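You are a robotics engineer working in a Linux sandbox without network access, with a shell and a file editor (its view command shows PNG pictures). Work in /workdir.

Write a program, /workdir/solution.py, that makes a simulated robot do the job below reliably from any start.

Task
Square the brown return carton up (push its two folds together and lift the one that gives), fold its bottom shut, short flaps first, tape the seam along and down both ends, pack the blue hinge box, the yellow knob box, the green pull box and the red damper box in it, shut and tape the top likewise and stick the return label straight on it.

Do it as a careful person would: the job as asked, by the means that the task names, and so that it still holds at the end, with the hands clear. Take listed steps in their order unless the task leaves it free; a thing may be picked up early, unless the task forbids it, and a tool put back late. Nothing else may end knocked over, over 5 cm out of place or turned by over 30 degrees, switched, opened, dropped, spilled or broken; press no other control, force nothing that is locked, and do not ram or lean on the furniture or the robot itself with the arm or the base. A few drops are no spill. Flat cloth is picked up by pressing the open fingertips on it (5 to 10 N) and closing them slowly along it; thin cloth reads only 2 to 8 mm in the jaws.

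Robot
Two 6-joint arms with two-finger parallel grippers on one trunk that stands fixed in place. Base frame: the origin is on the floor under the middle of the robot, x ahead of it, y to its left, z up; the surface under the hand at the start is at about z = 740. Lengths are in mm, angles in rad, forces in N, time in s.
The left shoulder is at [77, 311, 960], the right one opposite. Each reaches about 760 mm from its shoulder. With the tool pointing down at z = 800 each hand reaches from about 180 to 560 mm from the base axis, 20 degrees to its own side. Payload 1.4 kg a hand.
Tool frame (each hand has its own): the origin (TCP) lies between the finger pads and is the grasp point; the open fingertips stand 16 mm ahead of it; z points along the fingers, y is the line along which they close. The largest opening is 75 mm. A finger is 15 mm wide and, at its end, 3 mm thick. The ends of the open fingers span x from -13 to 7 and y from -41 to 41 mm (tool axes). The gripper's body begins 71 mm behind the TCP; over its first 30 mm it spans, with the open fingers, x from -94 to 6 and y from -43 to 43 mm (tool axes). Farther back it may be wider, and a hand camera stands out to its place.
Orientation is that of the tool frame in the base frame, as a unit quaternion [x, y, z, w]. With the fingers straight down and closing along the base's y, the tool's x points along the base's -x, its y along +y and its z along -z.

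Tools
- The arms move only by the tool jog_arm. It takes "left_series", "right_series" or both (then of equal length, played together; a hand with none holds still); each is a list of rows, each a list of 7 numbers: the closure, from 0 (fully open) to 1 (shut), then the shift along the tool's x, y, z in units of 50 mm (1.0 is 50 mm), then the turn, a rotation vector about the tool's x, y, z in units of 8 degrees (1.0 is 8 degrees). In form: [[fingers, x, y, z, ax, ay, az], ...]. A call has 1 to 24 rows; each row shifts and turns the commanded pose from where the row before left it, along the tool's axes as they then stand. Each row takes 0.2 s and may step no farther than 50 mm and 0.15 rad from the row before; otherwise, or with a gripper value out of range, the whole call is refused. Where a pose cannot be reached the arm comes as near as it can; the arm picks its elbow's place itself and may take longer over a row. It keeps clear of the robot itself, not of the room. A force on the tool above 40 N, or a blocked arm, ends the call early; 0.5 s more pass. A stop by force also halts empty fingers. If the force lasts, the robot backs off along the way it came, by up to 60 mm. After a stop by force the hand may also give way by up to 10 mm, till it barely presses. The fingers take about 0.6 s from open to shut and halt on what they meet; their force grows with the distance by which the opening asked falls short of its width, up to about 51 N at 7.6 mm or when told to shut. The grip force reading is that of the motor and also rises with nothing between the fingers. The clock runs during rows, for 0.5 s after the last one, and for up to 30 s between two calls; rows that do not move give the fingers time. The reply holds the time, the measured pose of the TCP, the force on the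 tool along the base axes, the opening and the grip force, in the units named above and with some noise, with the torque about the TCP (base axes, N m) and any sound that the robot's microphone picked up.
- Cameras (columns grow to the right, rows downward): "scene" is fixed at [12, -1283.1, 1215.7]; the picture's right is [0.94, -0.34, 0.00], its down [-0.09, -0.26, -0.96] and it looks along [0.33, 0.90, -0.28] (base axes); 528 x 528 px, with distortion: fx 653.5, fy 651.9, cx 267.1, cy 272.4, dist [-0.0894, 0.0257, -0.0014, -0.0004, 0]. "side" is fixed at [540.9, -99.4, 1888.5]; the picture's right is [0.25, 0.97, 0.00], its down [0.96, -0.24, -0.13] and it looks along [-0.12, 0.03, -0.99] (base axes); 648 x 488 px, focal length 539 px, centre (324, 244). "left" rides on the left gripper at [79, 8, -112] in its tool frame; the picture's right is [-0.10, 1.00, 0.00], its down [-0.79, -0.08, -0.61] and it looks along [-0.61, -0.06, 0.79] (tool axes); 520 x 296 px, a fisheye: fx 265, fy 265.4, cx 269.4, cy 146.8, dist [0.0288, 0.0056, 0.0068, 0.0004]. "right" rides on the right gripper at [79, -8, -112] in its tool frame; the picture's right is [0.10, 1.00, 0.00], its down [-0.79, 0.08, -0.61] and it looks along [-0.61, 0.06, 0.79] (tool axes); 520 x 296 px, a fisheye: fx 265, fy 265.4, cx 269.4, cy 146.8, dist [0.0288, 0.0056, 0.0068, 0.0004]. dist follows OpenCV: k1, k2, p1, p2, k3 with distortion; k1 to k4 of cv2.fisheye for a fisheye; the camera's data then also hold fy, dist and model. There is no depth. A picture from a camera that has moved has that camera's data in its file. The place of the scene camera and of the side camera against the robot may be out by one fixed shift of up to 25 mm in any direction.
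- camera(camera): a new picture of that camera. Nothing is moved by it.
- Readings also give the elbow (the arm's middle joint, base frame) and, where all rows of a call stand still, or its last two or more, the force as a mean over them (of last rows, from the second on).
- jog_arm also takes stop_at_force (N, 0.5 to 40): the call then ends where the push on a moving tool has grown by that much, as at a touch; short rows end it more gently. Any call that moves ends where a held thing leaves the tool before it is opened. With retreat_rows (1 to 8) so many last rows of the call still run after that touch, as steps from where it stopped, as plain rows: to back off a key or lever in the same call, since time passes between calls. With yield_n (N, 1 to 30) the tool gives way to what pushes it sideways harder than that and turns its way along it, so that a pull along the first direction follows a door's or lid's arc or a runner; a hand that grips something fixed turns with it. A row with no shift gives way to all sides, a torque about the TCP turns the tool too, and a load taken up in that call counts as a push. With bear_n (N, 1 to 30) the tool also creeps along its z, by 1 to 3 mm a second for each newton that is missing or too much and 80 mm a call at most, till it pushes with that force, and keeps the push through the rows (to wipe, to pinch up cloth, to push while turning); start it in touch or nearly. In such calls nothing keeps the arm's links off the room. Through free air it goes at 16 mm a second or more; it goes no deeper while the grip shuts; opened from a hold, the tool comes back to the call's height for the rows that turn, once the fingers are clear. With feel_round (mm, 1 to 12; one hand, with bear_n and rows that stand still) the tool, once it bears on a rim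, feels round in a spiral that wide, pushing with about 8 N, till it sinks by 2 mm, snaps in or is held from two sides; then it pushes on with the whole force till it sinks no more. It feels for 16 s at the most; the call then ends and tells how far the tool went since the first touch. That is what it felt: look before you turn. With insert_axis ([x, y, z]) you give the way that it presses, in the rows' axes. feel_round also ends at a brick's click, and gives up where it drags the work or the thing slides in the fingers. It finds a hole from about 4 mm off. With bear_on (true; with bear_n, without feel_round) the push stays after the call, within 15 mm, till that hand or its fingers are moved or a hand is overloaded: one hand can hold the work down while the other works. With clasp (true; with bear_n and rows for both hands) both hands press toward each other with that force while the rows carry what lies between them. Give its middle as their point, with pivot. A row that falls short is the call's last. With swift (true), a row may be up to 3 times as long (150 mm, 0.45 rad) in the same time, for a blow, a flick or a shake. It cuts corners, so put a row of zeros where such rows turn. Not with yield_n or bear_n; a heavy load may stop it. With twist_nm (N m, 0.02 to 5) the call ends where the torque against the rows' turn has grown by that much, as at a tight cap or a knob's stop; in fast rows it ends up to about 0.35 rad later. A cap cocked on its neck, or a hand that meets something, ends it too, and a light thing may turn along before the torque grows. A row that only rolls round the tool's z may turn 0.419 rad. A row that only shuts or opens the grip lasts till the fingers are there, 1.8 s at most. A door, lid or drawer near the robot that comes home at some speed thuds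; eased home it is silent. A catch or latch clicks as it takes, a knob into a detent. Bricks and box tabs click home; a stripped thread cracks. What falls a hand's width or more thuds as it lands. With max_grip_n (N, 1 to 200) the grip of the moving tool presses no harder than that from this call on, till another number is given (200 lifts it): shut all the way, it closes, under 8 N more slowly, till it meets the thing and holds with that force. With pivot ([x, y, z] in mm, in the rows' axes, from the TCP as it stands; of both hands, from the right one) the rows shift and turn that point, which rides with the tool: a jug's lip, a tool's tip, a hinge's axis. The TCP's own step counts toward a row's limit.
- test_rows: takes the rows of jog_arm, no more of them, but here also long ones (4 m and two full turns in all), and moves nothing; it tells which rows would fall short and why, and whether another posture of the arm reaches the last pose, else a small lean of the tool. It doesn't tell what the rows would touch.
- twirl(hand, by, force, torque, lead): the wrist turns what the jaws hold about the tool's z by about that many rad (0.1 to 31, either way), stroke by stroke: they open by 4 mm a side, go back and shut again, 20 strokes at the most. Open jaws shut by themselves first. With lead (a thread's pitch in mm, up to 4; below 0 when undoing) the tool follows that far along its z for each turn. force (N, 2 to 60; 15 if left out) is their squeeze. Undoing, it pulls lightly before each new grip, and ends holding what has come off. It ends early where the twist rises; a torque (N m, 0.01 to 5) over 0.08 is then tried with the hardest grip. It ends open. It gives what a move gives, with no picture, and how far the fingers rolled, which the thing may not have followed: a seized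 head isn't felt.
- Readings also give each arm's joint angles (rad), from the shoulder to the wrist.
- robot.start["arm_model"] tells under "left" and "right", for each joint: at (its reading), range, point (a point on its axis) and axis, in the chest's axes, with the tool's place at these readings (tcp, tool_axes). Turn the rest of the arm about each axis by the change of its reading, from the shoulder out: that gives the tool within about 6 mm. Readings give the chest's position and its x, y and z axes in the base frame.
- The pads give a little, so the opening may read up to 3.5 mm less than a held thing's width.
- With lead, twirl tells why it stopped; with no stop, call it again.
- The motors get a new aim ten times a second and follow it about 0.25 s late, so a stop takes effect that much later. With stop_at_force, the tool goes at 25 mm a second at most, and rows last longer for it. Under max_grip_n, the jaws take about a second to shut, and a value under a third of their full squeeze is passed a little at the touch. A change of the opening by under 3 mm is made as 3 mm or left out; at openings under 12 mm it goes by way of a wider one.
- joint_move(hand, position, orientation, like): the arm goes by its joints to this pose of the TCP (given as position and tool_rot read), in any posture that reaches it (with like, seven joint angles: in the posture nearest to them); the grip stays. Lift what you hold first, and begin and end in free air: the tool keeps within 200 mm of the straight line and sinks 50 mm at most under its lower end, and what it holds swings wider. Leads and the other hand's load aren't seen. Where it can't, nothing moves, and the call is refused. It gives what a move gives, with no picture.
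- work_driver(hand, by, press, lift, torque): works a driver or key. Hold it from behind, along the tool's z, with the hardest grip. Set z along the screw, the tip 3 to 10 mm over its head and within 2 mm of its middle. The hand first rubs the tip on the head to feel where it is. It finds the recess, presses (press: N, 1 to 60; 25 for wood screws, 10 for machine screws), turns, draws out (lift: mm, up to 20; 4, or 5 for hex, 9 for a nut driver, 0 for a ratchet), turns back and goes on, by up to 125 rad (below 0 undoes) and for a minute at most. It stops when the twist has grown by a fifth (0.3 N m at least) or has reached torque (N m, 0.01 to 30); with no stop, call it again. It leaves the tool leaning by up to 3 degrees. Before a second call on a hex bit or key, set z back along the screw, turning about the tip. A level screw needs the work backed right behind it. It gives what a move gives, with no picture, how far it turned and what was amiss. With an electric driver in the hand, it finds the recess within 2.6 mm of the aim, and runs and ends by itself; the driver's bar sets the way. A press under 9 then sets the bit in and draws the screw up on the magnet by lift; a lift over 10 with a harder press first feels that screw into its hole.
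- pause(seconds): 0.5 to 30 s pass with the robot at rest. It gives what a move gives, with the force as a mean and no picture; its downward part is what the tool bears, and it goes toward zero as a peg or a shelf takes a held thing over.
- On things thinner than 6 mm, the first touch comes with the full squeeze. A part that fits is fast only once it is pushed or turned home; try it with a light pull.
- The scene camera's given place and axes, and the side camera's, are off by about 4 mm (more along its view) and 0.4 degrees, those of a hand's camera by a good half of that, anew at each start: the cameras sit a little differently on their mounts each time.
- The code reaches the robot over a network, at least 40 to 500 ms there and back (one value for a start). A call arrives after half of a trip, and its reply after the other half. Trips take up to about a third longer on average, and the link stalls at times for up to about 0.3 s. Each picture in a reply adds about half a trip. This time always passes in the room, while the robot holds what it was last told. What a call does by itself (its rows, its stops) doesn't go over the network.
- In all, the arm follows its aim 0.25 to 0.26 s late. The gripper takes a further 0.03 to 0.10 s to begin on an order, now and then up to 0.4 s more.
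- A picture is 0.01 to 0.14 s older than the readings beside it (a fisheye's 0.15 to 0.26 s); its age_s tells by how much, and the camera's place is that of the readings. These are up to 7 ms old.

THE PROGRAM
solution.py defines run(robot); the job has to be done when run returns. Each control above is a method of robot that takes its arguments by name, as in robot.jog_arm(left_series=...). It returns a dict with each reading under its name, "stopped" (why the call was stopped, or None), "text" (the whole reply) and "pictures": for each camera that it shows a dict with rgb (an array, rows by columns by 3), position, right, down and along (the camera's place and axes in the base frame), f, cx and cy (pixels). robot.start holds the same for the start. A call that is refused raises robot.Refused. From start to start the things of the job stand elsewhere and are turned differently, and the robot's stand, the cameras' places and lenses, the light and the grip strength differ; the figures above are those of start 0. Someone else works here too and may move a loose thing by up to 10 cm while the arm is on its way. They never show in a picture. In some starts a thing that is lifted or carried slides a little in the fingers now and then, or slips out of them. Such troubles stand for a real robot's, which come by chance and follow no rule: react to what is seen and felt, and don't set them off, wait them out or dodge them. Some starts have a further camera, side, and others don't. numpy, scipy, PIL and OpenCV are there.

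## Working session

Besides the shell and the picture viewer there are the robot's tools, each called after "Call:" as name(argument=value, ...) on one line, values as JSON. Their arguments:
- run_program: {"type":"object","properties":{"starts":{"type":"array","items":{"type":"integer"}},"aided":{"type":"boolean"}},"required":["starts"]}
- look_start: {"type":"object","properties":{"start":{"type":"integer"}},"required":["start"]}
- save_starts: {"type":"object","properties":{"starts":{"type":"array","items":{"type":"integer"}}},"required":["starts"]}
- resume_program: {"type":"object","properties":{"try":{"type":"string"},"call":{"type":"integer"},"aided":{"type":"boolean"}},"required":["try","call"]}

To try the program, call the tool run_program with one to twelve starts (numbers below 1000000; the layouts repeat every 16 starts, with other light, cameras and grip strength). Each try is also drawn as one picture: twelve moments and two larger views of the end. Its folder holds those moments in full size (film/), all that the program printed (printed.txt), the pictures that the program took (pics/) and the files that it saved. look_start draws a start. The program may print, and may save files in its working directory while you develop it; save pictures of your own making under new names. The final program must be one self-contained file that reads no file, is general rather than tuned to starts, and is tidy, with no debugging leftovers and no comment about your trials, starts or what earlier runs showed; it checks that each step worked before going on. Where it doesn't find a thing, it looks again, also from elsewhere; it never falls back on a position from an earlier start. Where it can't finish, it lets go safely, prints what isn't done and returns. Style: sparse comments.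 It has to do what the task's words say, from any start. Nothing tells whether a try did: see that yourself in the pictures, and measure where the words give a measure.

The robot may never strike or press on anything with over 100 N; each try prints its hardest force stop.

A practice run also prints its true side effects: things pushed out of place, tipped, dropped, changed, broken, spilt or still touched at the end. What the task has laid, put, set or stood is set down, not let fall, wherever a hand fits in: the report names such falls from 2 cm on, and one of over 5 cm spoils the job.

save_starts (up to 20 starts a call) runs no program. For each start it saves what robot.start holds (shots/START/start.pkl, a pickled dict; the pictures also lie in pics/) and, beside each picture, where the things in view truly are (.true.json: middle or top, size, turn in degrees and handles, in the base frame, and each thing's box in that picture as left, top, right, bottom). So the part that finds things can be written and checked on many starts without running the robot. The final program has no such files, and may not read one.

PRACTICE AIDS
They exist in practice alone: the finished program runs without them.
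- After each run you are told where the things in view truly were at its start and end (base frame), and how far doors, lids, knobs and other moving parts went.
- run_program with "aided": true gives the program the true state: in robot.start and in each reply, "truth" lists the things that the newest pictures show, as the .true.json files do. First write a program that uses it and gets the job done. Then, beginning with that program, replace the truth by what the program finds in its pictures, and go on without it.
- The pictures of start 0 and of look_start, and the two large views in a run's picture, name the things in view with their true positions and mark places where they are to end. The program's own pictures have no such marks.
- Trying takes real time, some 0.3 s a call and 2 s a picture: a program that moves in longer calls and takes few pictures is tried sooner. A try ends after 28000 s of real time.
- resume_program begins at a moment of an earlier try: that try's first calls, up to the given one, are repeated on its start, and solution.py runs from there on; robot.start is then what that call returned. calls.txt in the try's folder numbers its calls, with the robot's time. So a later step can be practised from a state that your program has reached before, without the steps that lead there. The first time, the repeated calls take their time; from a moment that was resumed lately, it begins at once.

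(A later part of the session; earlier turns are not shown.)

```bash
cd /workdir && cat src/b_arm.py src/c_rig.py
```

```text
# ---------------------------------------------------------------- the arms

UPPER, FORE, WRIST, CRANK = 264, 252.2, 74.1, rad(13.76)
ROLL_POINT = vec(-44, 0, -166.3)
RANGE = rad(vec([-148, 173], [-88, 118], [2, 175], [-88, 88], [2, 178], [-118, 118]))
STIFFNESS = vec(80, 80, 80, 10, 10, 10)
BACKLASH = rad(vec(.25, .45, .52, .45, .45, .43))
FLEX = rad(vec(0, .04, .04, .33, .6, 0))
TIP = vec(0, 0, 15)
OPENING = 75
HAND, FINGER_ENDS, FINGERS = slice(10, None), slice(10, 16), range(10, 20)
TABLE = 740

Chain = namedtuple('Chain', 'p R points axes')


class Arm:
    def __init__(self, name, reading):
        self.name, self.sign = name, 1 if name == 'left' else -1
        self.base = vec(*reading['chest position']) + vec(60, 300 * self.sign, 0)
        self.lens = vec(79, 8 * self.sign, -112)
        self.closure, self.adrift, self.pull = 0., False, NONE
        self.tune(np.zeros(21))
        self.hold()
        self.read(reading)
        self.rebase()

    def tune(self, faults):
        self.faults = faults
        self.offset, self.mount, self.optics, tilt, shift = np.split(faults, (6, 12, 16, 18))
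        self.seat = Place(self.base + shift, spin(np.r_[tilt, 0]))

    def hold(self, weight=0, centre=NONE, balls=()):
        self.weight, self.centre, self.balls = weight, centre, np.reshape(balls, (-1, 4))
        self.laden = weight > 0

    def read(self, reading):
        key = self.name + '_'
        self.told = Place(vec(*reading[key + 'position']), Rotation.from_quat(reading[key + 'tool_rot']).as_matrix())
        self.told_q = vec(*reading[key + 'joint angles'])[[0, 1, 3, 4, 5, 6]]
        if self.name == 'left':
            self.told_q = self.told_q * vec(-1, 1, 1, 1, -1, -1) + vec(0, 0, 0, 0, np.pi, 0)
        self.opening, self.force = reading[key + 'opening'], vec(*reading[key + 'wrist_force'])

    def rebase(self):
        self.sent, self.aim, self.aim_q, self.play = self.told, Aim(*self.pose), self.q, np.zeros(6)

    def chain(self, q, told=False):
        seat = Place(self.base, np.eye(3)) if told else self.seat
        q, (ahead, left, up) = np.moveaxis(q, -1, 0)[..., None], seat.R.T
        out, across = np.cos(q[0]) * ahead + np.sin(q[0]) * left, np.cos(q[0]) * left - np.sin(q[0]) * ahead
        upper, fore, wrist = (np.sin(a) * out + np.cos(a) * up for a in (q[1], q[1] + q[2] - CRANK, q[1] + q[2] + q[3]))
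        points = np.cumsum([seat.p + 0 * out, 20 * out, UPPER * upper, FORE * fore, WRIST * wrist, 0 * out], 0)
        below = np.cross(across, wrist)
        z, flank = np.sin(q[4]) * wrist + np.cos(q[4]) * across, np.sin(q[4]) * across - np.cos(q[4]) * wrist
        R = np.stack([np.cos(q[5]) * below + np.sin(q[5]) * flank, np.cos(q[5]) * flank - np.sin(q[5]) * below, z], -1)
        axes = np.stack([up + 0 * out, across, across, across, below, z], -2)
        return Chain(points[5] - R @ ROLL_POINT, R, np.moveaxis(points, 0, -2), axes)

    def joints(self, aim):
        w = self.seat.local(aim.tcp + aim.R @ ROLL_POINT)
        q0 = np.arctan2(w[1], w[0])
        c, s = np.cos(q0), np.sin(q0)
        L = vec([c, s, 0], [-s, c, 0], [0, 0, 1]) @ self.seat.R.T @ aim.R
        pitch = np.arctan2(-L[2, 2], L[0, 2])
        out, up = np.hypot(w[0], w[1]) - 20 - WRIST * np.cos(pitch), w[2] + WRIST * np.sin(pitch)
        d = np.hypot(out, up)
        lift, bend = np.arccos(np.clip([(d ** 2 + UPPER ** 2 - FORE ** 2) / (2 * d * UPPER),
                                        (d ** 2 - UPPER ** 2 - FORE ** 2) / (2 * UPPER * FORE)], -1, 1))
        q1, q2 = np.arctan2(out, up) - lift, bend + CRANK
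        below = vec(-np.sin(pitch), 0, -np.cos(pitch)) @ L
        return vec(q0, q1, q2, wrap(pitch + np.pi / 2 - q1 - q2, 2 * np.pi), np.arccos(np.clip(L[1, 2], -1, 1)),
                   np.arctan2(-below[1], below[0]))

    def leeway(self, q):
        """Degrees left to a joint's end, a straight elbow or a locked wrist."""
        q = q - self.offset
        limits = RANGE + rad(vec([0, 0], [0, 0], [20, 0], [0, 0], [6, -6], [0, 0]))
        return deg(np.minimum(q - limits[:, 0], limits[:, 1] - q)).min(-1)

    def reach(self, *aims):
        return min(self.leeway(self.joints(a)) for a in aims)

    def levers(self, chain, point):
        return np.cross(chain.axes, point - chain.points)

    def bearing(self, chain):
        return self.levers(chain, chain.p + chain.R @ self.centre)[:, 2] * self.weight / 1000

    def give(self, chain, aim):
        """How far the joints yield to the load and the aim's force."""
        levers = self.levers(chain, chain.p + chain.R @ aim.at)
        return (levers @ aim.force / 1000 + chain.axes @ aim.torque + self.bearing(chain)) / STIFFNESS

    def lead(self, aim):
        q = self.joints(aim)
        return q - self.error(q) + self.give(self.chain(q), aim)

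    def eased(self):
        """The motors' pose with a long lead shortened by what the joints' friction bears; the arm stays put."""
        q = self.joints(Aim(*self.sent))
        chain = self.chain(q)
        up = self.levers(chain, chain.p)[:, 2]
        lead, soft = self.give(chain, self.aim) @ up, up / STIFFNESS
        if self.weight < GUN_WEIGHT or abs(lead) < 41:
            return self.sent
        return Place(*self.chain(q - 22 * np.sign(lead) * soft / (soft @ up))[:2])

    def row(self, step):
        self.sent = Place(self.sent(step[:3] * 50), self.sent.R @ spin(rad(step[3:] * 8)))
        return [self.closure, *step.tolist()]

    def error(self, q):
        """True joint angles minus the motors' readings."""
        c = self.chain(q)
        links = [((c.points[1] + c.points[2]) / 2, 13.7, 1), ((c.points[2] + c.points[3]) / 2, 9.8, 2),
                 (c.points[4], 4.9, 3), (c.p + c.R @ vec(-45, 0, -100), 8.8, 5)]
        own = sum(self.levers(c, p)[:, 2] * weight * (np.arange(6) <= last) for p, weight, last in links) / 1000
        return self.offset - FLEX * (own + self.bearing(c))

    @property
    def q(self):
        return self.told_q + self.error(self.told_q)

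    @property
    def pose(self):
        told, true = self.chain(self.told_q, True), self.chain(self.q)
        return Place(self.told.p + true.p - told.p, true.R @ told.R.T @ self.told.R)

    def command(self, aim):
        """The motors' pose that brings the soft, slack arm to aim."""
        q = self.joints(aim)
        change = q - self.aim_q
        most = np.maximum(1, np.abs(self.play) - np.abs(change) / rad(3))
        self.play = np.clip(self.play + change / rad(.25), -most, most)
        self.aim, self.aim_q = aim, q
        q = self.lead(aim) + BACKLASH * self.play
        return Place(*self.chain(np.clip(q, RANGE[:, 0] + .005, RANGE[:, 1] - .005), True)[:2])

    def compliance(self, point):
        levers = self.levers(self.chain(self.aim_q), point)
        return levers.T @ (levers / STIFFNESS[:, None]) / 1000

    def tipped(self, aim, angle):
        """The aim with the tool tipped away from the shoulder, which spares the wrist."""
        return aim._replace(R=turn(turn(Z, heading(aim.point - self.base)) @ Y, -angle) @ aim.R)

    def gaze(self, target, way, R):
        """The aim that has target that far from the camera, in the free part of its picture."""
        return Aim(target, R, self.lens + way * vec(-.45, -.045 * self.sign, .89))

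    def body(self, q, closure=None):
        """Centres and radii of balls that cover the arm and what it holds."""
        gap = OPENING / 2 * (1 - (self.closure if closure is None else closure))
        finger = [(0, 2, 10, 6), (-3, 3, -4, 10), (-10, 4, -24, 15), (-8, 6, -52, 15), (-34, 6, -52, 18)]
        hand = [(x, s * min(gap + y, 44 - r), z, r) for x, y, z, r in finger for s in (-1, 1)]
        hand += [(x, y, -92, 22) for x in (-15, -44, -73) for y in (-30, 0, 30)]
        hand += [(-44, 0, -128, 38), (-44, 0, -170, 42), (15, 0, -122, 14), (45, 0, -124, 14), (*self.lens - 9 * Z, 22)]
        hand = np.vstack([hand, self.balls])
        c = self.chain(q)
        shoulder, elbow, wrist = (c.points[..., i, :] for i in (1, 2, 3))
        fore = unit(wrist - elbow)
        top = np.cross(fore, c.axes[..., 1, :])
        links = [(shoulder + t * (elbow - shoulder), r) for t, r in ((.4, 36), (.7, 36), (1, 48))]
        links += [(elbow + a * fore + b * top, r) for a, b, r in ((10, 55, 48), (80, 40, 40), (135, 28, 32),
                                                                  (190, 15, 36), (FORE, 0, 42))]
        links += [(c.points[..., 4, :] - a * c.axes[..., 4, :], r) for a, r in ((0, 42), (60, 38))]
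        centres = c.p[..., None, :] + hand[:, :3] @ np.swapaxes(c.R, -1, -2)
        return np.concatenate([np.stack([p for p, _ in links], -2), centres], -2), np.r_[[r for _, r in links], hand[:, 3]]


class Rig:
    """Moves the arms in true coordinates, round what is known of the room."""

    def __init__(self, robot):
        self.robot = robot
        self.arms = self.left, self.right = Arm('left', robot.start), Arm('right', robot.start)
        self.random = np.random.default_rng(0)
        chest = place(*robot.start['chest position'])
        self.room = {'robot': [chest.block((-150, -440, -190), (160, 440, -102)),
                               chest.block((-85, -40, -100), (-5, 40, 700))],
                     'table': [chest.block((160, -900, -400), (1200, 900, TABLE - chest.p[2]))]}

    def other(self, arm):
        return self.right if arm is self.left else self.left

    def call(self, control, **args):
        try:
            reply = getattr(self.robot, control)(**args)
        except self.robot.Refused as refusal:
            raise Trouble(f'{control} was refused: {refusal}')
        if 'left_position' in reply:
            for arm in self.arms:
                arm.read(reply)
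        return reply

    def wait(self, seconds):
        self.call('pause', seconds=seconds)

    def resync(self, arm):
        """After a stop the motors' aim is not known; this sets it to where the arm is."""
        for goal in [Place(arm.told.p + up * vec(.5, 0, 1), arm.told.R) for up in (0, 25, 60)]:
            with suppress(Trouble):
                if arm.adrift:
                    self.call('joint_move', hand=arm.name, position=goal.p.tolist(),
                              orientation=Rotation.from_matrix(goal.R).as_quat().tolist())
                    arm.sent, arm.adrift = goal, False

    @staticmethod
    def add_row(series, goal):
        """Adds a row toward the goal to each arm's series; tells whether it gets there."""
        steps = {arm: np.r_[arm.sent.local(to.p) / 50, deg(rotvec(arm.sent.R.T @ to.R)) / 8] for arm, to in goal.items()}
        n = int(max(max(norm(step[:3]) / .98, norm(step[3:]) / 1.06) for step in steps.values())) + 1
        for arm, step in steps.items():
            series[arm].append(arm.row(step / n))
        return n == 1

    def play(self, paths, **options):
        """Runs one list of aims for each arm in step with each other."""
        goals = [{arm: arm.command(path[min(i, len(path) - 1)]) for arm, path in paths.items()}
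                 for i in range(max(map(len, paths.values())))]
        before = {arm: arm.sent for arm in self.arms}
        while goals:
            series, owed = {arm: [] for arm in goals[0]}, [goals]
            while goals and len(owed) < 24:
                goals = goals[self.add_row(series, goals[0]):]
                owed.append(goals)
            eased = {arm: arm.eased() for arm in series}
            if any(eased[arm] is not arm.sent for arm in series):
                self.add_row(series, eased)
            reply = self.call('jog_arm', **{arm.name + '_series': rows for arm, rows in series.items()}, **options)
            for arm in self.arms:
                if reply['stopped'] or any(k.startswith(arm.name) and 'out of reach' in k for k in reply):
                    arm.sent, arm.adrift = arm.sent if arm.weight and not reply['stopped'] else arm.told, True
            if reply['stopped']:
                let_go = re.search(r'row (\d+) \((\w+) hand\): the held thing left', reply['stopped'])
                if let_go and not getattr(self, let_go[2]).laden:
                    for arm in self.arms:
                        self.resync(arm)
                    goals = [{**before, **goal} for goal in owed[int(let_go[1]) - 1]]
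                    continue
                for arm in self.arms:
                    arm.rebase()
                raise (Miss if let_go else Trouble)(reply['stopped'])

    def move(self, paths, step=40, swing=7.5, **options):
        """Straight lines through the aims; several arms reach their aims together."""
        rows = {arm: [] for arm in paths}
        for i in range(max(map(len, paths.values()))):
            legs = {arm: between((rows[arm] or [arm.aim])[-1], path[min(i, len(path) - 1)], step, swing)
                    for arm, path in paths.items()}
            n = max(map(len, legs.values()))
            for arm, leg in legs.items():
                rows[arm] += between((rows[arm] or [arm.aim])[-1], leg[-1], step, swing, n)
        self.play(rows, **options)

    def go(self, arm, *aims, **options):
        self.move({arm: aims}, **options)

    def grip(self, arm, closure, force=200):
        arm.closure = closure
        self.play({arm: [arm.aim]}, max_grip_n=force)

    def miss(self, arm):
        return arm.aim.point - arm.pose(arm.aim.at)

    def settle(self, *arms):
        """Takes up the joints' slack in free air."""
        for _ in range(2):
            off = [arm for arm in arms if norm(self.miss(arm)) > 1.2]
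            for arm in off:
                e = arm.aim_q - arm.q
                more = np.where(e * arm.play > 0, arm.play + e / BACKLASH, np.sign(e) * .8)
                arm.play = np.clip(np.where(np.abs(e) < rad(.08), arm.play, more), -4, 4)
            if off:
                self.play({arm: [arm.aim] for arm in off})

    def follow(self, paths, free=False, gain=.6, most=12):
        """Aim by aim, with a pull that grows against the miss; if free, only across the aim's force."""
        for i in range(max(map(len, paths.values()))):
            aims = {arm: path[min(i, len(path) - 1)] for arm, path in paths.items()}
            across = {arm: np.linalg.svd([aim.force])[2][1:] if free and aim.force.any() else np.eye(3)
                      for arm, aim in aims.items()}
            pull = {arm: axes.T @ axes @ arm.pull for arm, axes in across.items()}
            self.play({arm: [aim.push(aim.force + pull[arm], aim.torque)] for arm, aim in aims.items()})
            for arm, axes in across.items():
                give = axes @ arm.compliance(arm.aim.point) @ axes.T + .3 * np.eye(len(axes))
                force = pull[arm] + gain * axes.T @ np.linalg.solve(give, axes @ self.miss(arm))
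                arm.pull = force * min(1, most / (norm(force) + 1e-9))

    def gaps(self, arm, q, closure=None, skip=(), partner=None):
        """Room left between each ball of the arm and each obstacle; partner lists the other arm's aims."""
        centres, radii = arm.body(q, closure)
        gaps = [distance(centres, block) for name, blocks in self.room.items() if name not in skip for block in blocks]
        shoulder = norm(centres - arm.base, axis=-1) - 65
        shoulder[..., :2] = 1000
        gaps.append(shoulder)
        other = self.other(arm)
        for posture in [other.q] if partner is None else map(other.joints, partner):
            balls, size = other.body(posture)
            gaps.append((cdist(centres.reshape(-1, 3), balls) - size).min(1).reshape(centres.shape[:-1]))
        return np.stack(gaps, -1) - radii[:, None]

    def ease(self, arm, aims, closure=None, skip=(), partner=(), tips=True):
        """Above 0 where all aims are in reach and clear; larger is more comfortable."""
        q = np.array([arm.joints(aim) for aim in aims])
        leeway = arm.leeway(q).min()
        if leeway < 0:
            return leeway - 100
        gaps = self.gaps(arm, q, closure, skip, partner)
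        return min(2 * leeway, (gaps if tips else np.delete(gaps, FINGER_ENDS, 1)).min())

    def freedom(self, arm, *aims):
        """Above 0 where the elbow is bent enough to be steady, and the robot lets the hand come so near itself."""
        q = np.array([arm.joints(aim) for aim in aims]) - arm.offset
        centres, radii = arm.body(q, 0)
        gaps = np.minimum(distance(centres, self.room['robot'][0]) - 28, norm(centres - arm.base, axis=-1) - 77) - radii
        return min(deg(q[:, 2]).min() - 44, gaps[:, HAND].min())

    def route(self, arm, goal, skip):
        ends = np.array([arm.q, goal])
        balls = arm.body(ends)[0]
        for margin, count, slope in ((22, 0, .3), (22, 120, .3), (8, 300, .3), (8, 300, 0)):
            need = self.gaps(arm, ends, skip=skip).min(0)
            need = np.minimum(need, np.r_[[margin] * (need.shape[1] - 1), margin + 25]) - 3

            def clear(q):
                away = norm(arm.body(q)[0][..., None, :, :] - balls, axis=-1).min(-2)[..., None]
                return (self.gaps(arm, q, skip=skip) > np.clip(need + slope * away, need, np.maximum(need, 4))).all((-1, -2))

            nodes = [arm.joints(Aim(*arm.chain(q)[:2]).back(back).by(up * Z))
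                     for q in ends for back, up in product((0, 50, 110), (0, 60, 140))]
            spread = self.random.choice([.1, .25, .5], (count, 1)) * vec(1, .7, .7, 1.2, 1.2, 1)
            mixed = ends[0] + np.clip(self.random.uniform(-.4, 1.4, (count, 1)), 0, 1) * (goal - ends[0])
            nodes = np.vstack([nodes, mixed + spread * self.random.normal(size=(count, 6))])
            nodes = np.vstack([ends, nodes[(arm.leeway(nodes) > 2) & clear(nodes)]])
            path = shortest(nodes, vec(2, 2, 1.5, 1, 1, .7) / .07, clear)
            if path is not None:
                return path
        raise Trouble(f'the {arm.name} arm finds no free way')

    def travel(self, arm, aim, closure=None, skip=(), pace=1., tries=3):
        """Through free air to aim, by whatever way is clear."""
        if arm.reach(aim) < -2:
            raise Trouble(f'a place is out of the {arm.name} arm\'s reach')
        if arm.adrift:
            arm.rebase()
            self.resync(arm)
        arm.closure, arm.pull = arm.closure if closure is None else closure, NONE
        path, rows = self.route(arm, arm.joints(aim), skip), []
        for a, b in zip(path, path[1:]):
            c = arm.chain(np.linspace(a, b, 21))
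            rate = max(norm(np.diff(c.p, axis=0), axis=1).max() / 46,
                       norm(np.diff(c.R, axis=0), axis=(1, 2)).max() / .195, np.abs(b - a).max() / 5)
            c = arm.chain(np.linspace(a, b, int(20 * rate / pace) + 2))
            rows += [Aim(p, R) for p, R in zip(c.p, c.R)][0 if rows else 1:]
        try:
            self.play({arm: rows[:-1] + [aim]})
            if arm.adrift:
                raise Trouble(f'the {arm.name} arm falls short')
        except Trouble as trouble:
            if isinstance(trouble, Miss) or tries == 1 or norm(arm.force) > 15:
                raise
            self.travel(arm, aim, closure, skip, pace / 2, tries - 1)
```

```bash
cd /workdir && cat src/e_things.py src/g_eyes.py
```

```text
# ---------------------------------------------------------------- the things

CARD, FLAP, WALL = 3.5, 76, 101
HALF_W, HALF_L, LEGS, BASE = 78.5, 113.5, FLAP + WALL, WALL + CARD
BOXES = {'green': vec(125, 40, 30), 'blue': vec(100, 55, 38), 'red': vec(70, 45, 28), 'yellow': vec(75, 50, 38)}
FAR, LEFT, NEAR, RIGHT = 0, 90, 180, 270
ROLLER, ROLLER_RADIUS, GUN_WEIGHT, GUN_HEIGHT = vec(141, -50, 0), 12, 5.2, TABLE + 29
GUN_BALLS = vec(*[(x, -17, 0, 22) for x in (-135, -105, -75, -45, -20)], (37, 9, 0, 56), (95, -20, -3, 27),
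                (118, -30, 0, 26), (141, -50, -14, 17), (141, -50, 14, 17))


def like(tone, weights):
    return lambda t: np.exp(-(t - tone) ** 2 @ vec(*weights))


def hue(u, v):
    def likeness(t):
        strength = np.clip(4 * (t[..., 1:] @ (u, v) - 1.5 * np.abs(t[..., 1:] @ (v, -u)) - .08), 0, 1)
        return strength * np.clip(2 * t[..., 0] + 3.2, 0, 1) ** 2
    return likeness


def disc(centre, radius, thickness=0):
    half = vec(radius * cos(15), radius * sin(15), thickness / 2)
    strip = solid(-half, half)[[0, 2, 3, 5] if thickness else [2]]
    return np.vstack([place(*centre, yaw)(strip) for yaw in range(0, 180, 30)])


def border(size, width):
    return np.array([plate(s * size / 2, -s * size[i] * np.eye(3)[i], -s * width * np.eye(3)[1 - i])
                     for i, s in product((0, 1), (-1, 1))])


# A thing's shape in its own frame, that frame's height, and how it shows on a map and at its edges.
Look = namedtuple('Look', 'plates z stamp level likeness contrast yaws tries')


def box_look(size, u, v):
    u, v = unit(vec(u, v))
    return Look(solid(-size / 2, size / 2), size[2] / 2, border(size, 4), size[2], hue(u, v), vec(0, u, v) * 5,
                range(0, 180, 15), 12)


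FLAT = np.vstack([solid((-111, -123, 4), (35, 123, 9.5)), solid((45, -126.5, 8), (261, 126.5, 12)),
                  solid((-111, -126.5, 0), (110, 126.5, 3.5)), solid((110, -123, 2), (261, 123, 7))])
RED_PARTS = np.vstack([solid((-150, -26.7, -14), (-24, -8.4, 15.4)), disc((37, 9.2, 24), 37)])
LABEL_WHITE = plate((-38, -57, 0), 76 * X, 95.6 * Y)[None]
BROWN, ON_WOOD = like((-.32, .11, .2), (15, 150, 80)), vec(-2, 3, 3)
LOOKS = {'gun': Look(RED_PARTS, 29, RED_PARTS, 50, hue(.97, -.24), vec(0, 3, -3), range(0, 360, 5), 3),
         'carton': Look(FLAT, 0, FLAT[:12], 8, BROWN, ON_WOOD, range(0, 360, 3), 10),
         'feeder': Look(solid((-57.4, -49.2, 0), (59.4, 56.8, 73)), 0, border(vec(124, 124, 0), 18), 70,
                        lambda t: np.clip(-2 * t[..., 0] - 1.2, 0, 1) * (t[..., 1] < .05), vec(-1.5, -1, -1),
                        range(-130, -45, 10), 9),
         'green': box_look(BOXES['green'], -1, .5), 'blue': box_look(BOXES['blue'], -.67, -.75),
         'red': box_look(BOXES['red'], 1, -.25), 'yellow': box_look(BOXES['yellow'], .03, 1.1)}
UPTURNED = LOOKS['gun']._replace(plates=np.vstack([solid((-150, -26.7, -24), (-72, -8.4, 6)), disc((37, 9, -5), 54, 48)]),
                                 level=35, contrast=vec(0, 4, 0), tries=5)


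def flap(rim, side, angle):
    """The frame on a flap's hinge: x is its outward normal, z runs to its edge."""
    R = rim.R @ turn(Z, side)
    return Place(rim.p + R @ (vec(HALF_L - CARD, 0, -CARD) if side % 180 else vec(HALF_W - CARD, 0, 0)),
                 R @ turn(Y, -angle))


# How the opened carton may be found: the height to its upper hinges, likely angles of the flaps there, likely shears.
Stance = namedtuple('Stance', 'height lying shorts longs shears', defaults=(False, (0,), (0,), (0,)))
SHUT = False, (90,), (90,)
SPRUNG = Stance(LEGS, True, shears=(0, -20, -38, -54, -68, -80))


def shell(x, height, lying):
    """The squared carton's plates; x holds x, y, yaw, its shear and the angles of its upper flaps."""
    plates = [plate((-HALF_W, -HALF_L, 0), 2 * HALF_W * X, 2 * HALF_L * Y)] if height == BASE else []
    for side, angle in zip((FAR, LEFT, NEAR, RIGHT), x[4:]):
        out, half = (HALF_L, HALF_W) if side % 180 else (HALF_W, HALF_L)
        plates.append(place(0, 0, 0, side)(plate((out, -half, 0), 2 * half * Y, height * Z)))
        plates.append(flap(place(0, 0, height), side, angle)(plate((CARD, 4 - half, 0), 2 * (half - 4) * Y, FLAP * Z)))
    plates = np.array(plates) @ vec([cos(x[3]), sin(x[3]), 0], Y, Z)
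    if lying:
        plates = plates @ turn(Y, 90) + vec((height + FLAP) / 2, 0, HALF_W * cos(x[3]))
    return place(x[0], x[1], TABLE, x[2])(plates)


class GunGrip:
    """A grip on the handle of the lying gun, with the camera toward its nose or its tail."""

    def __init__(self, along, lean, to_nose):
        self.tool = Place(vec(along, -17, -7), down(180 * to_nose, lean))
        self.roller = self.tool.local(ROLLER)
        self.load = GUN_WEIGHT, self.tool.local(vec(-6, -10, 0)), np.c_[self.tool.local(GUN_BALLS[:, :3]), GUN_BALLS[:, 3]]

    def on(self, gun):
        return Aim(gun(self.tool.p), gun.R @ self.tool.R)

    def rolling(self, top, y, z, steep, facing=0, force=0):
        """The roller at y, z over the seam; it presses down, or to the right as facing grows."""
        R = top.R @ turn(Z, -90) @ turn(Y, steep) @ turn(X, 90) @ self.tool.R
        return Aim(top(0, y, z), R, self.roller, top.R @ vec(0, -sin(facing), -cos(facing)) * force)


TAPING = GunGrip(-56, 4, True)




class Eyes(Rig):
    """Finds the things and keeps track of them."""

    doubted = NONE

    def rest(self, *arms):
        for arm in arms:
            aim = Aim(vec(270, 460 * arm.sign, 980), down(35 * arm.sign, 15))
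            if norm(arm.pose.p - aim.point) > 30:
                self.travel(arm, aim)

    def look(self, arm):
        self.wait(.5)
        return View(arm, self.other(arm), self.call('camera', camera=arm.name)['pictures'][arm.name])

    def outlooks(self, arm, target, near, far, closure, steep=0):
        """Some comfortable aims from which the camera sees target, looking down at least so steeply."""
        aims = (arm.gaze(target, way, down(heading(target - arm.base) + yaw, lean, side))
                for way, yaw, lean, side in self.random.uniform((near, -75, -25, -35), (far, 75, 55, 35), (400, 4)))
        aims = (aim for aim in aims if -aim.R[2] @ unit(aim.at - arm.lens) > sin(steep))
        aims = (aim for aim in aims if self.ease(arm, [aim], closure, partner=None) > 20 and self.freedom(arm, aim) > 0)
        return list(islice(aims, 12))

    def tour(self, arm, aims, closure):
        views = []
        while aims:
            self.travel(arm, aims.pop(np.argmin([norm(arm.joints(aim) - arm.q) for aim in aims])), closure)
            views.append(self.look(arm))
        return views

    def sweep(self, arm, rounds):
        """Views of the arm's side of the table, from postures that differ as much as they can."""
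        aims, postures = [], [arm.q]
        for x, y in [*product((330, 520, 720), (-40, 250, 520))] * rounds:
            options = self.outlooks(arm, vec(x, y * arm.sign, TABLE + 30), 280, 480, 1)
            if options:
                aims.append(max(options, key=lambda aim: norm(arm.joints(aim) - postures, axis=1).min()))
                postures.append(arm.joints(aims[-1]))
        views = self.tour(arm, aims, 1)
        self.rest(arm)
        return views

    def circle(self, arm, target, count, near=260, far=380, steep=0):
        """Views of target from directions that differ as much as they can."""
        options = self.outlooks(arm, target, near, far, 0, steep)
        ways, picked = np.array([aim.R @ unit(aim.at - arm.lens) for aim in options]), []
        for _ in options[:count]:
            picked.append(cdist(ways, np.vstack([ways[picked], ways.mean(0)])).min(1).argmax())
        return self.tour(arm, [options[i] for i in picked], 0)

    def each(self, arms, gather):
        views = []
        for arm in arms:
            if len(arms) > 1:
                self.rest(self.other(arm))
            views += gather(arm)
        return views

    def inside_table(self, points):
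        return -distance(points * (1, 1, 0), self.table.block((-340, -600, -2000), (340, 600, 2000)))

    def blocks(self, *skip):
        return [block for name, blocks in self.room.items() if name not in ('table', 'robot', *skip) for block in blocks]

    def enter(self, name, spot):
        self.places[name] = spot
        if name in BOXES:
            corners = [(-BOXES[name] / 2, BOXES[name] / 2)]
        else:
            corners = {'carton': [((-112, -128, 0), (262, 128, 12))], 'feeder': [((-60, -84, 0), (60, 58, 77))],
                       'gun': [((-153, -29, -29), (-15, -5, 20)), ((-18, -46, -29), (92, 63, 29)),
                               ((92, -62, -29), (153, 0, 29))]}[name]
        self.room[name] = [spot.block(*pair) for pair in corners]

    def showing(self, views, name, middle):
        """The best views of the thing's middle, with what stands in front of it masked."""
        def shows(view):
            foot = view.eye.p * (1, 1, 0) + middle * Z
            view.hide([b for b in self.blocks(name, 'unseen', 'work') if distance(foot, b) < norm(foot - middle) - 30])
            return view.sees(middle)

        views = sorted(views, key=lambda view: norm(view.eye.p - middle) ** 2 / max((view.eye.p - middle)[2], 1))
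        return list(islice(filter(shows, views), 12)) or views

    def refine(self, views, name, starts, rise=1, side=1):
        """The thing's place near one of the starts, and how well it fits; side -1 is for the upturned gun."""
        look = LOOKS[name] if side > 0 else UPTURNED

        def spot(x, lift=1):
            return Place(vec(x[0], x[1], TABLE + look.z + lift * x[3]), turn(Z, x[2]) * (1, side, 1))

        def best(starts):
            return fit(views, lambda x: spot(x)(look.plates), [(*start, 0) for start in starts], (15, 15, 10, rise), look.contrast)

        views = self.showing(views, name, vec(*starts[0][:2], TABLE + 20))
        x, quality = best(starts)
        if name == 'carton' and self.slots(views, spot(x), 110) > self.slots(views, spot(x), 40) + .1:
            x, quality = best([(*spot(x)(150, 0, 0)[:2], x[2] + 180)])
        return spot(x, rise > 1), quality

    @staticmethod
    def slots(views, flat, x):
        """How dark a line runs there between the flaps; only this tells the flat carton from itself turned about."""
        points = flat(np.stack(np.meshgrid(x + np.r_[-24, -14:15:2, 24], np.r_[-115:-55:10, 65:125:10], 9), -1)[:, :, 0])
        depths = [0]
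        for view in views:
            tone, seen = view.sample(view.tone, view.project(points))
            light = tone[seen.all(1), :, 0]
            depths += list(light[:, [0, -1]].min(1) - light.min(1))
        return np.percentile(depths, 70)

    def search(self, views, name, rise=1, odds=lambda points: 1, side=1):
        """Tries the likeliest places on the table's map, and more of them while none fits well."""
        look, found = LOOKS[name] if side > 0 else UPTURNED, []
        for view in views:
            view.hide(self.blocks(name, 'unseen', 'work') + self.room['robot'][:1])
        overhang = 150 if name == 'gun' else 20
        chart = mosaic(views, look.level, look.likeness) * (self.inside_table(GRID) > -overhang) * odds(GRID)
        for starts, score in islice(spotted(chart, look.stamp * (1, side, 1), look.yaws), 10):
            spot, quality = self.refine(views, name, starts[:look.tries], rise, side)
            found.append((spot, quality * odds(spot.p) * (self.inside_table(spot.p) > 8 - overhang / 7), score))
            if len(found) > 2 and max(f[1] for f in found) > .45:
                break
        return max(found, key=lambda f: f[1] * f[2] ** .5)[:2]

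    def judge(self, views, name, stray):
        """The thing's place, given that it has hardly strayed farther than that. A gun may lie upside down."""
        def odds(points):
            return 1 / (1 + (norm((points - old.p)[..., :2], axis=-1) / stray) ** 4)

        whiten(views)
        old = self.places[name]
        found = [self.search(views, name, odds=odds), self.refine(views, name, [(*old.p[:2], old.yaw)])]
        if name == 'gun' and max(quality for _, quality in found) < .5:
            spot, quality = self.search(views, name, odds=odds, side=-1)
            found.append((spot, 1.3 * quality))  # its side plate hides part of the outline
        return max(found, key=lambda option: option[1])

    def find(self, name, *arms):
        """Looks at the thing from near by, and from farther round if it does not show."""
        look = LOOKS[name]
        middle = self.places[name]((look.plates.min((0, 1)) + look.plates.max((0, 1))) / 2)
        for stray, gather in ((220, lambda arm: self.circle(arm, middle, 4 // len(arms))),
                              (300, lambda arm: self.circle(arm, middle, 5, 380, 480)), (900, lambda arm: self.sweep(arm, 1))):
            self.views = self.each(arms, gather)
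            spot, quality = self.judge(self.views, name, stray)
            self.report(name, self.views, spot, quality)
            if quality > .4:
                self.enter(name, spot)
                return spot
        raise Trouble(f'the {name} is not to be seen')

    def check_stayed(self, name, *arms):
        """Checks in the hands' present pictures that the thing lies where it was found, unless that was found twice."""
        old, views = self.places[name], [self.look(arm) for arm in arms]
        spot, quality = self.refine(views, name, [(*old.p[:2], old.yaw)])
        self.report(name + ' hover', views, spot, quality)
        if quality > .4 and norm(spot.p - old.p) < 10:
            return spot
        if norm(old.p - self.doubted) > 6:
            self.doubted = old.p
            raise Miss(f'the {name} has moved')
        return old

    def handle(self, arm, name, work):
        """Does the work, and begins it anew whenever the thing is missed or slips away."""
        for _ in range(6):
            try:
                return work()
            except Miss as miss:
                self.note('MISS', miss)
                if name not in self.room:
                    old = self.places[name]
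                    self.enter(name, Place(vec(*arm.pose(arm.centre)[:2], old.p[2]), old.R))
                arm.hold()
                self.grip(arm, 0)
                lifted = arm.aim.push(NONE).by(max(TABLE + 110 - arm.aim.point[2], 0) * Z)
                self.go(arm, choose([arm.tipped(lifted, a) for a in (0, 10, 20)], arm.reach, 18, -np.inf, 'to draw back'), step=20)
        raise Trouble(f'the {name} cannot be kept in the hand')

    def find_card(self, points):
        """The instruction card is the plane that most of the high points lie in."""
        points = points[(points[:, 2] > TABLE + 85) & (self.inside_table(points) > -60)]
        for width in (60, 25, 12, 8):
            middle = np.median(points, 0)
            normal = np.linalg.eigh(np.cov(points.T))[1][:, 0]
            points = points[np.abs((points - middle) @ normal) < width]
        card = Place(middle, frame(normal * np.sign(normal[0]), Z))
        low, high = np.percentile(card.local(points), (.5, 99.5), axis=0)
        self.room['card'] = [card.block((low[0] - 130, low[1] - 40, -3), (high[0] + 25, high[1] + 40, 150))]

    def survey(self):
        """Calibrates the arms and finds everything on the table."""
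        floor = place(0, 0, TABLE)
        self.room = {'robot': self.room['robot'], 'table': self.room['table'],
                     'unseen': [floor.block((160, -900, 0), (1200, 900, 110)), floor.block((560, -900, 0), (1200, 900, 320))]}
        self.rest(self.right, self.left)
        views = self.sweep(self.left, 2) + self.sweep(self.right, 2)
        self.take_stock(views)
        self.dump("survey", views)

    def take_stock(self, views):
        points = calibrate(self.arms, views)
        whiten(views)
        wood = mosaic(views, 0, like(NONE, (30, 150, 150)))
        x, y, yaw = next(spotted(wood, plate((-340, -600, 0), 680 * X, 1200 * Y)[None], range(-15, 16)))[0][0]
        self.table, self.places, self.qualities = place(x, y, 0, yaw), {}, []
        low = np.mean([TABLE + LOOKS[name].z - self.search(views, name, 6)[0].p[2] for name in ('gun', 'carton')])
        self.level(views, place(0, 0, low))
        self.find_card(points + low * Z)
        for name in LOOKS:
            spot, quality = self.search(views, name, 3)
            self.qualities.append(quality)
            if quality < .35:
                raise Trouble(f'the {name} is not to be seen')
            self.enter(name, spot)
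        feet = np.array([spot.p - LOOKS[name].z * Z for name, spot in self.places.items()])
        middle = feet.mean(0)
        slope = np.linalg.lstsq(np.vstack([(feet - middle)[:, :2], 100 * np.eye(2)]), np.r_[(feet - middle)[:, 2], 0, 0], rcond=None)[0]
        R = spin(vec(-slope[1], slope[0], 0))
        self.level(views, Place(vec(*middle[:2], TABLE) - R @ middle, R))
        for name, spot in self.places.items():
            self.enter(name, self.refine(views, name, [(*spot.p[:2], spot.yaw)])[0])
        del self.room['unseen']

    def level(self, views, change):
        for view in views:
            view.eye = Place(change(view.eye.p), change.R @ view.eye.R)
        for arm in self.arms:
            arm.tune(np.r_[arm.faults[:16], rotvec(change.R @ arm.seat.R)[:2], change(arm.seat.p) - arm.base])
            arm.aim, arm.aim_q = Aim(*arm.pose), arm.q

    def carton_lies(self, lying, length, shear=0):
        self.carton = lying
        x, y = (length + FLAP) / 2, HALF_L + HALF_W * abs(sin(shear))
        self.room['carton'] = [lying.block((-x, -y, 0), (x, y, 2 * HALF_W * cos(shear)))]

    def carton_stands(self, spot, height, flaps):
        self.carton = spot
        self.room['carton'] = [spot.block((-HALF_W, -HALF_L, 0), (HALF_W, HALF_L, height + flaps))]

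    def fit_shell(self, views, stance):
        """The squared carton's x, y, yaw, shear and flap angles, and how well they fit."""
        old, (height, lying, shorts, longs, shears) = self.carton, stance
        views = self.showing(views, 'carton', old(0, 0, 80 if lying else height - 40))
        likely = (longs[0], shorts[0]) * 2

        def best(starts):
            return fit(views, lambda x: shell(x, height, lying), starts, (30, 30, 9, 4, 8, 8, 8, 8), ON_WOOD,
                       lambda x: np.abs(x[4:] - likely).sum() / 7000, creases=.6)

        for yaws in ((0,), (0, -18, 18, -36, 36)):
            x = best([(*old(x, y, 0)[:2], old.yaw + yaw, shear, *likely)
                      for x, y, yaw, shear in product(range(-100, 101, 50), range(-100, 101, 50), yaws, shears)])[0]
            x, quality = best([(*x[:4], *angles) for angles in product(longs, shorts, repeat=2)])
            if quality > .58:
                break
        return x, quality

    def find_carton(self, *stances):
        """Looks at the squared carton from both sides and takes the stance that fits best."""
        middle = self.carton(0, 0, 80 if stances[0].lying else stances[0].height - 40)
        for count, near, steep, enough in ((3, 370, 40, .52), (4, 400, 30, .48), (5, 320, 20, .44)):
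            self.views = self.each(self.arms, lambda arm: self.circle(arm, middle, count, near, near + 110, steep))
            x, quality, stance = max(((*self.fit_shell(self.views, s), s) for s in stances), key=lambda found: found[1])
            self.report_shell(self.views, x, quality, *stance[:4])
            if quality > enough:
                break
        else:
            raise Trouble('the carton is not to be seen')
        self.stance, self.shear, self.longs, self.shorts = stance, x[3], x[4::2], x[5::2]
        if stance.lying:
            self.carton_lies(place(x[0], x[1], TABLE, x[2]), stance.height, x[3])
        else:
            self.carton_stands(place(x[0], x[1], TABLE, x[2]), stance.height, FLAP * cos(x[4:].min()) + 4)

    def rim(self, height):
        return Place(self.carton(0, 0, height), self.carton.R)

    def tape_shown(self, height):
        """The share of the seam and of either end on which the last views show tape."""
        top, shares = self.rim(height + CARD), []
        for normal, start, end in ((Z, -105 * Y, 105 * Y), *[(s * Y, vec(0, s * HALF_L, -10), vec(0, s * HALF_L, -36)) for s in (-1, 1)]):
            points = top(np.linspace(start, end, 20)[:, None] + np.outer((-58, -8, 8, 58), X))
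            shown, covered = np.zeros((2, len(points)), bool)
            for view in self.views:
                tone, seen = view.sample(view.tone, view.project(points))
                orange, seen = tone @ (0, 1, 1), seen.all(1) & (unit(view.eye.p - points[:, 0]) @ top.R @ normal > .25)
                shown |= seen
                covered |= seen & (orange[:, 1:3].min(1) - orange[:, ::3].mean(1) > .14)
            shares.append((covered | ~shown).mean())
        self.note('tape', I(100 * vec(*shares)))
        return min(shares)

    def box_inside(self, name, view):
        """Whether the box's colour shows in the carton; the brightest spots there count as white."""
        tone, seen = view.sample(view.tone, view.project(self.carton(np.stack(np.mgrid[-68:69, -104:105, 50:51], -1)[:, :, 0])))
        tone = tone[seen]
        area = LOOKS[name].likeness(tone - tone[tone[:, 0] >= np.percentile(tone[:, 0], 96)].mean(0)).sum()
        self.note('inside', name, round(area))
        return area > 230

    def box_slide(self, name, held, view):
        """How far the box has slid lengthwise from held, its place in the hand, as its white face shows."""
        size, hand, view.free = BOXES[name], view.arm.pose, np.ones_like(view.free)
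        face = plate(size * (-.44, -.44, .5), .88 * size * X, .88 * size * Y)[None]
        x, quality = fit([view], lambda x: hand(held(Place(vec(x[0], x[3], x[1]), turn(Y, x[2]))(face))),
                         [(x, 0, 0, 0) for x in np.linspace(-.5, .5, 7) * size[0]], (12, 8, 12, 2), -LOOKS[name].contrast / 2)
        self.report_slide(name, held, view, x, quality)
        return x[0] if quality > .35 else 0

    def find_label(self, views, spot, droop=0):
        """The label's place near spot, or None."""
        def label(x):
            return Place(vec(x[0], x[1], x[3]), turn(Z, x[2]) @ turn(X, -x[4]) @ turn(Y, x[5]))

        for view in views:
            view.hide([])
        starts = [(*spot.p[:2], spot.yaw + yaw, spot.p[2], droop, 0) for yaw in (0, -15, 15)]
        spread = 20, 20, 9, *((6, 6, 3) if droop else (1.5, .5, .5))
        x, quality = fit(views, lambda x: label(x)(LABEL_WHITE), starts, spread, vec(2, -1, -2))
        self.report_label(views, x, quality)
        return label(x) if quality > .4 else None
```

```bash
cd /workdir && cat src/j_pack.py; cat lastpics.py; cat rangepics.py; cat lg
```

```text
    # packing

    def box_grips(self, name, box):
        """Ways to grip the box across its width, the plainest first, each as the tool's place in the box's frame."""
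        length, width, height = BOXES[name]
        options = sorted(product((0, 10, 20, 30, 40, 48, -10, -20), (0, -8, 8), (0, .5)), key=lambda option: np.abs(option) @ (1, 4, 15))
        for (lean, side, off), flip in product(options, (0, 180)):
            R = turn(Z, flip)
            tip = R @ vec(-off * (length / 2 - 18), 0, max(height / 2 - 20, 9 + abs(side) / 2 - height / 2))
            yield Aim(box(tip), box.R @ R @ down(0, lean, side), TIP), max(1 - (width + 24) / OPENING, 0), lean == side == off == 0

    def box_room(self, name, box, *skip):
        """How freely the box would lie there."""
        length, width, _ = BOXES[name]
        spine = box(np.outer((-1, 0, 1), X) * (length - width + 10) / 2)
        return min(self.inside_table(spine).min(), *[distance(spine, b).min() for b in self.blocks(name, *skip)]) - width / 2

    def take_box(self, name, box, aim, closure):
        """Grips and lifts the box; tells where it sits in the hand."""
        left, size = self.left, BOXES[name]
        self.travel(left, aim.by(45 * Z).back(10), closure)
        seen = self.check_stayed(name, left)
        box, aim = seen, aim.carried(box, seen)
        self.go(left, aim.by(16 * Z).back(14), step=15)
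        self.settle(left)
        self.st('over', left)
        self.go(left, aim, step=10)
        self.st('down', left)
        if norm(self.miss(left)) > 22:
            raise Miss(f'the fingers do not get round the {name} box')
        self.grip(left, 1, 14)
        self.st('box', left)
        if abs(left.opening - size[1]) > 12:
            raise Miss(f'the {name} box was missed')
        hand = left.pose
        held = Place(hand.local(box.p), hand.R.T @ box.R)
        self.carry_box(size, held)
        self.put_back = partial(self.lay_box, name, box, aim)
        del self.room[name]
        self.go(left, aim.by(45 * Z), step=12)
        return held

    def carry_box(self, size, held):
        balls = [(*held(x, 0, 0), size[1] / 2) for x in np.linspace(-1, 1, 4) * (size[0] - size[1] + 10) / 2]
        self.left.hold(1.2, held.p, balls)

    def release_box(self, size):
        self.left.hold()
        self.grip(self.left, max(1 - (size[1] + 8) / OPENING, 0))

    def lay_box(self, name, box, aim):
        left = self.left
        self.travel(left, aim.by(40 * Z), pace=.7)
        self.go(left, aim.by(-1 * Z), step=8)
        self.release_box(BOXES[name])
        self.go(left, aim.by(45 * Z).back(10), step=15)
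        self.enter(name, box)

    def handy_spot(self, name, box, aim, closure):
        """A free place where the hand can take the box from straight above, and the aim that lays it there."""
        left, size = self.left, BOXES[name]
        tool = Place(box.local(aim.point), box.R.T @ aim.R)

        def grip_at(spot):
            return Aim(spot(tool.p), spot.R @ tool.R, TIP)

        def rate(spot):
            aims = [grip_at(spot), Aim(spot(0, 0, size[2] / 2 - 20), down(heading(-grip_at(spot).R[:, 0])), TIP)]
            room = self.box_room(name, spot) - 12
            return room - 100 if room < 0 else min(room, self.ease(left, aims, closure, [name, 'table']), self.freedom(left, *aims))

        ahead = 180 * (tool.R[0, 0] > 0)
        spots = [Place(left.base * (1, 1, 0) + turn(Z, a) @ vec(r, 0, box.p[2]), turn(Z, a + ahead))
                 for r, a in product(range(280, 470, 20), range(-40, 80, 5))]
        spot = choose(sorted(spots, key=lambda s: norm(s.p - box.p)), rate, 15, 0, f'to set the {name} box down')
        return spot, grip_at(spot)

    def rake(self, name, box):
        """Hooks the fingertips over the box's far edge and draws it nearer."""
        left, size = self.left, BOXES[name]
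        bearing = heading(box.p - left.base)
        slant = wrap(box.yaw + 90 - bearing, 180)
        across, toward = turn(Z, bearing + slant) @ X, turn(Z, bearing + slant / 2) @ -X

        def stroke(way, lean, part):
            hook = Aim(box.p + across * (size[1] / 2 + 14) + Z * (size[2] / 2 - 14 / np.tan(rad(lean))),
                       down(bearing + part * slant, lean), vec(7, 0, 16))
            drawn = hook.by(toward * way)._replace(R=down(bearing + part * slant, max(lean - way / 5, 45)))
            return [hook.by(25 * Z + 25 * toward), hook.by(12 * Z), hook.push(-2 * Z), drawn.push(-2 * Z), drawn.by(40 * Z)]

        def rate(option):
            room = self.box_room(name, Place(box.p + toward * option[0], box.R), 'work')
            aims = stroke(*option)
            return min(room + 5, self.ease(left, aims, .6, [name, 'work'], tips=False), self.freedom(left, *aims) + 6)

        option = choose(product((100, 70, 40), (45, 50, 55, 60, 64), (1, .5, 0)), rate, 3, -np.inf, f'to draw the {name} box nearer')
        if rate(option) < -6:
            return self.clear_lane(name)
        aims = stroke(*option)
        self.note('rake', round(norm(aims[3].point - aims[2].point)), I(aims[0].R[:, 2] * 100))
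        self.travel(left, aims[0], .6)
        self.go(left, aims[1], step=10)
        self.settle(left)
        self.go(left, *aims[2:], step=9)

    def clear_lane(self, name):
        """Moves the other boxes out from between this one and the shoulder."""
        box, before = self.places[name], self.room.get('work', [])
        if len(before) > 1:
            raise Trouble(f'the {name} box is hemmed in')
        lane = place(*box.p[:2], TABLE, heading(box.p - self.left.base)).block((-130, -70, 0), (50, 70, 1))
        self.room['work'] = [*before, lane]
        try:
            for other in set(BOXES) - self.packed - {name}:
                if self.in_the_way(other):
                    self.handle(self.left, other, lambda: self.get_ready(other))
        finally:
            self.room['work'] = before

    def put_in(self, name):
        left, size, slot, spot = self.left, BOXES[name], SLOTS[name], self.carton
        box, grip, closure = self.get_ready(name)
        held = self.take_box(name, box, grip, closure)
        R = spot.R @ turn(Y, -slot[3]) @ turn(X, 1) @ turn(Z, -90 if held.R[0, 0] < 0 else 90) @ held.R.T

        def over(z):
            return left.tipped(Aim(spot(*slot[:2], z + size[2] / 2), R, held.p), np.interp(z, (100, 215), (0, 15 - slot[3] / 2)))

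        self.travel(left, over(BASE + FLAP + 35), pace=.7)
        slide = self.box_slide(name, held, self.look(left))
        if abs(slide) > 15:
            self.carry_box(size, held._replace(p=held(slide, 0, 0)))
            self.lay_box(name, *self.handy_spot(name, box, grip.by(-slide * box.R @ X), closure))
            raise Miss(f'the {name} box has slid in the fingers')
        try:
            self.go(left, over(BASE + FLAP - 20), step=15)
            self.settle(left)
            self.go(left, over(120), over(slot[2] + 25), step=14)
            self.settle(left)
            self.go(left, over(slot[2] + 1), step=6)
            if self.miss(left)[2] < -36:
                self.go(left, over(120), over(BASE + FLAP + 35), step=20)
                raise Trouble(f'the {name} box does not go down')
        except Miss:
            self.note('MISS over the carton')
            self.resync(left)
        self.st('in', left); self.tell(name)
        set_down = abs(left.opening - size[1]) < 12
        self.release_box(size)
        self.packed |= {name}
        self.go(left, over(120), step=20)
        inside = set_down or self.box_inside(name, self.look(left))
        self.go(left, over(BASE + FLAP + 35), step=20)
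        self.tell(name)
        if not inside:
            self.packed -= {name}
            raise Miss(f'the {name} box is not in the carton')

    def box_grip(self, name, box):
        left = self.left
        for aim, closure, plain in self.box_grips(name, box):
            aims = aim, aim.by(45 * Z)
            if left.reach(*aims) > 2 and min(self.freedom(left, *aims), self.ease(left, [aim], closure, [name, 'table', 'work'])) > 0:
                return aim, closure, plain
        return None

    def get_ready(self, name):
        """Turns and moves the box until it is out of the way and can be taken from above; gives that grip."""
        for _ in range(7):
            box = self.find(name, self.left)
            grip = self.box_grip(name, box)
            self.note(name, I(box.p), round(box.yaw), grip and (I(grip[0].R[:, 2] * 100), grip[2]))
            if grip is None:
                self.rake(name, box)
            elif grip[2] and not self.in_the_way(name):
                return box, grip[0], grip[1]
            else:
                handy = self.handy_spot(name, box, *grip[:2])
                self.take_box(name, box, *grip[:2])
                self.lay_box(name, *handy)
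        raise Trouble(f'the {name} box cannot be got hold of')

    def in_the_way(self, name):
        length, width, _ = BOXES[name]
        spine = self.places[name](np.outer((-1, 0, 1), X) * (length - width + 10) / 2)
        return any(distance(spine, block).min() < width / 2 + 10 for block in self.room.get('work', ()))

    def make_room(self, block, every=False):
        """Takes the boxes out of block, the nearest first."""
        self.rest(self.right)
        self.room['work'] = [block]
        try:
            for name in sorted(BOXES, key=lambda name: norm(self.places[name].p - self.left.base)):
                if every or self.in_the_way(name):
                    self.handle(self.left, name, lambda: self.get_ready(name))
        finally:
            del self.room['work']

    def pack(self, name):
        self.stand_at(PACK_SPOT, BASE, 1.6)
        self.rest(self.right)
        if name not in self.packed:
            self.handle(self.left, name, lambda: self.put_in(name))
        self.find_carton(Stance(BASE))

import sys,glob,cv2,numpy as np,re
run=sys.argv[1]; n=int(sys.argv[2]); starts=sys.argv[3:]
rows=[]
for s in starts:
    d=glob.glob(f'runs/{run}_start{s}')[0]
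    fs=sorted(glob.glob(d+'/pics/*.png'),key=lambda f:int(re.match(r'\d+',f.split('/')[-1]).group()))
    ims=[]
    for f in fs[-n:]:
        im=cv2.imread(f); im=cv2.resize(im,(390,222),interpolation=cv2.INTER_AREA)
        cv2.putText(im,s+' '+f.split('/')[-1][:-4],(3,15),0,.5,(0,255,0),2); ims.append(im)
    rows.append(np.hstack(ims))
cv2.imwrite('v/a.png',np.vstack(rows))
import sys,glob,cv2,numpy as np,re
run=sys.argv[1]; s=sys.argv[2]; a=int(sys.argv[3]); b=int(sys.argv[4]); cols=int(sys.argv[5]); sc=float(sys.argv[6])
d=glob.glob(f'runs/{run}_start{s}')[0]
num=lambda f:int(re.match(r'\d+',f.split('/')[-1]).group())
fs=[f for f in sorted(glob.glob(d+'/pics/*.png'),key=num) if a<=num(f)<=b]
ims=[]
for f in fs:
    im=cv2.imread(f); im=cv2.resize(im,(int(520*sc),int(296*sc)),interpolation=cv2.INTER_AREA)
    cv2.putText(im,f.split('/')[-1][:-4],(3,15),0,.5,(0,255,0),2); ims.append(im)
while len(ims)%cols: ims.append(ims[0]*0)
cv2.imwrite('v/a.png',np.vstack([np.hstack(ims[i:i+cols]) for i in range(0,len(ims),cols)])); print(len(fs))
#!/usr/bin/env python3
# lg run from to [grep]
import sys,re,glob
for d in sorted(glob.glob(f'/workdir/runs/{sys.argv[1]}*')):
    L=open(d+'/log.txt').read().split('\n'); a,b=sys.argv[2:4]; g=sys.argv[4] if len(sys.argv)>4 else '.'
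    i=next((i for i,l in enumerate(L) if l.endswith('CHECKPOINT '+a)),-1 if a=='-' else None)
    if i is None: continue
    j=next((j for j,l in enumerate(L) if j>i and l.endswith('CHECKPOINT '+b)),len(L)); print('==',d.split('/')[-1])
    for l in L[i+1:j]:
        if l and not l.startswith(' ') and re.search(g,l): print(re.sub(r'\[ ','[',re.sub(r' +',' ',re.sub(r'^\[(\d+) \d+s\]',r'\1',l)))[:150])
```

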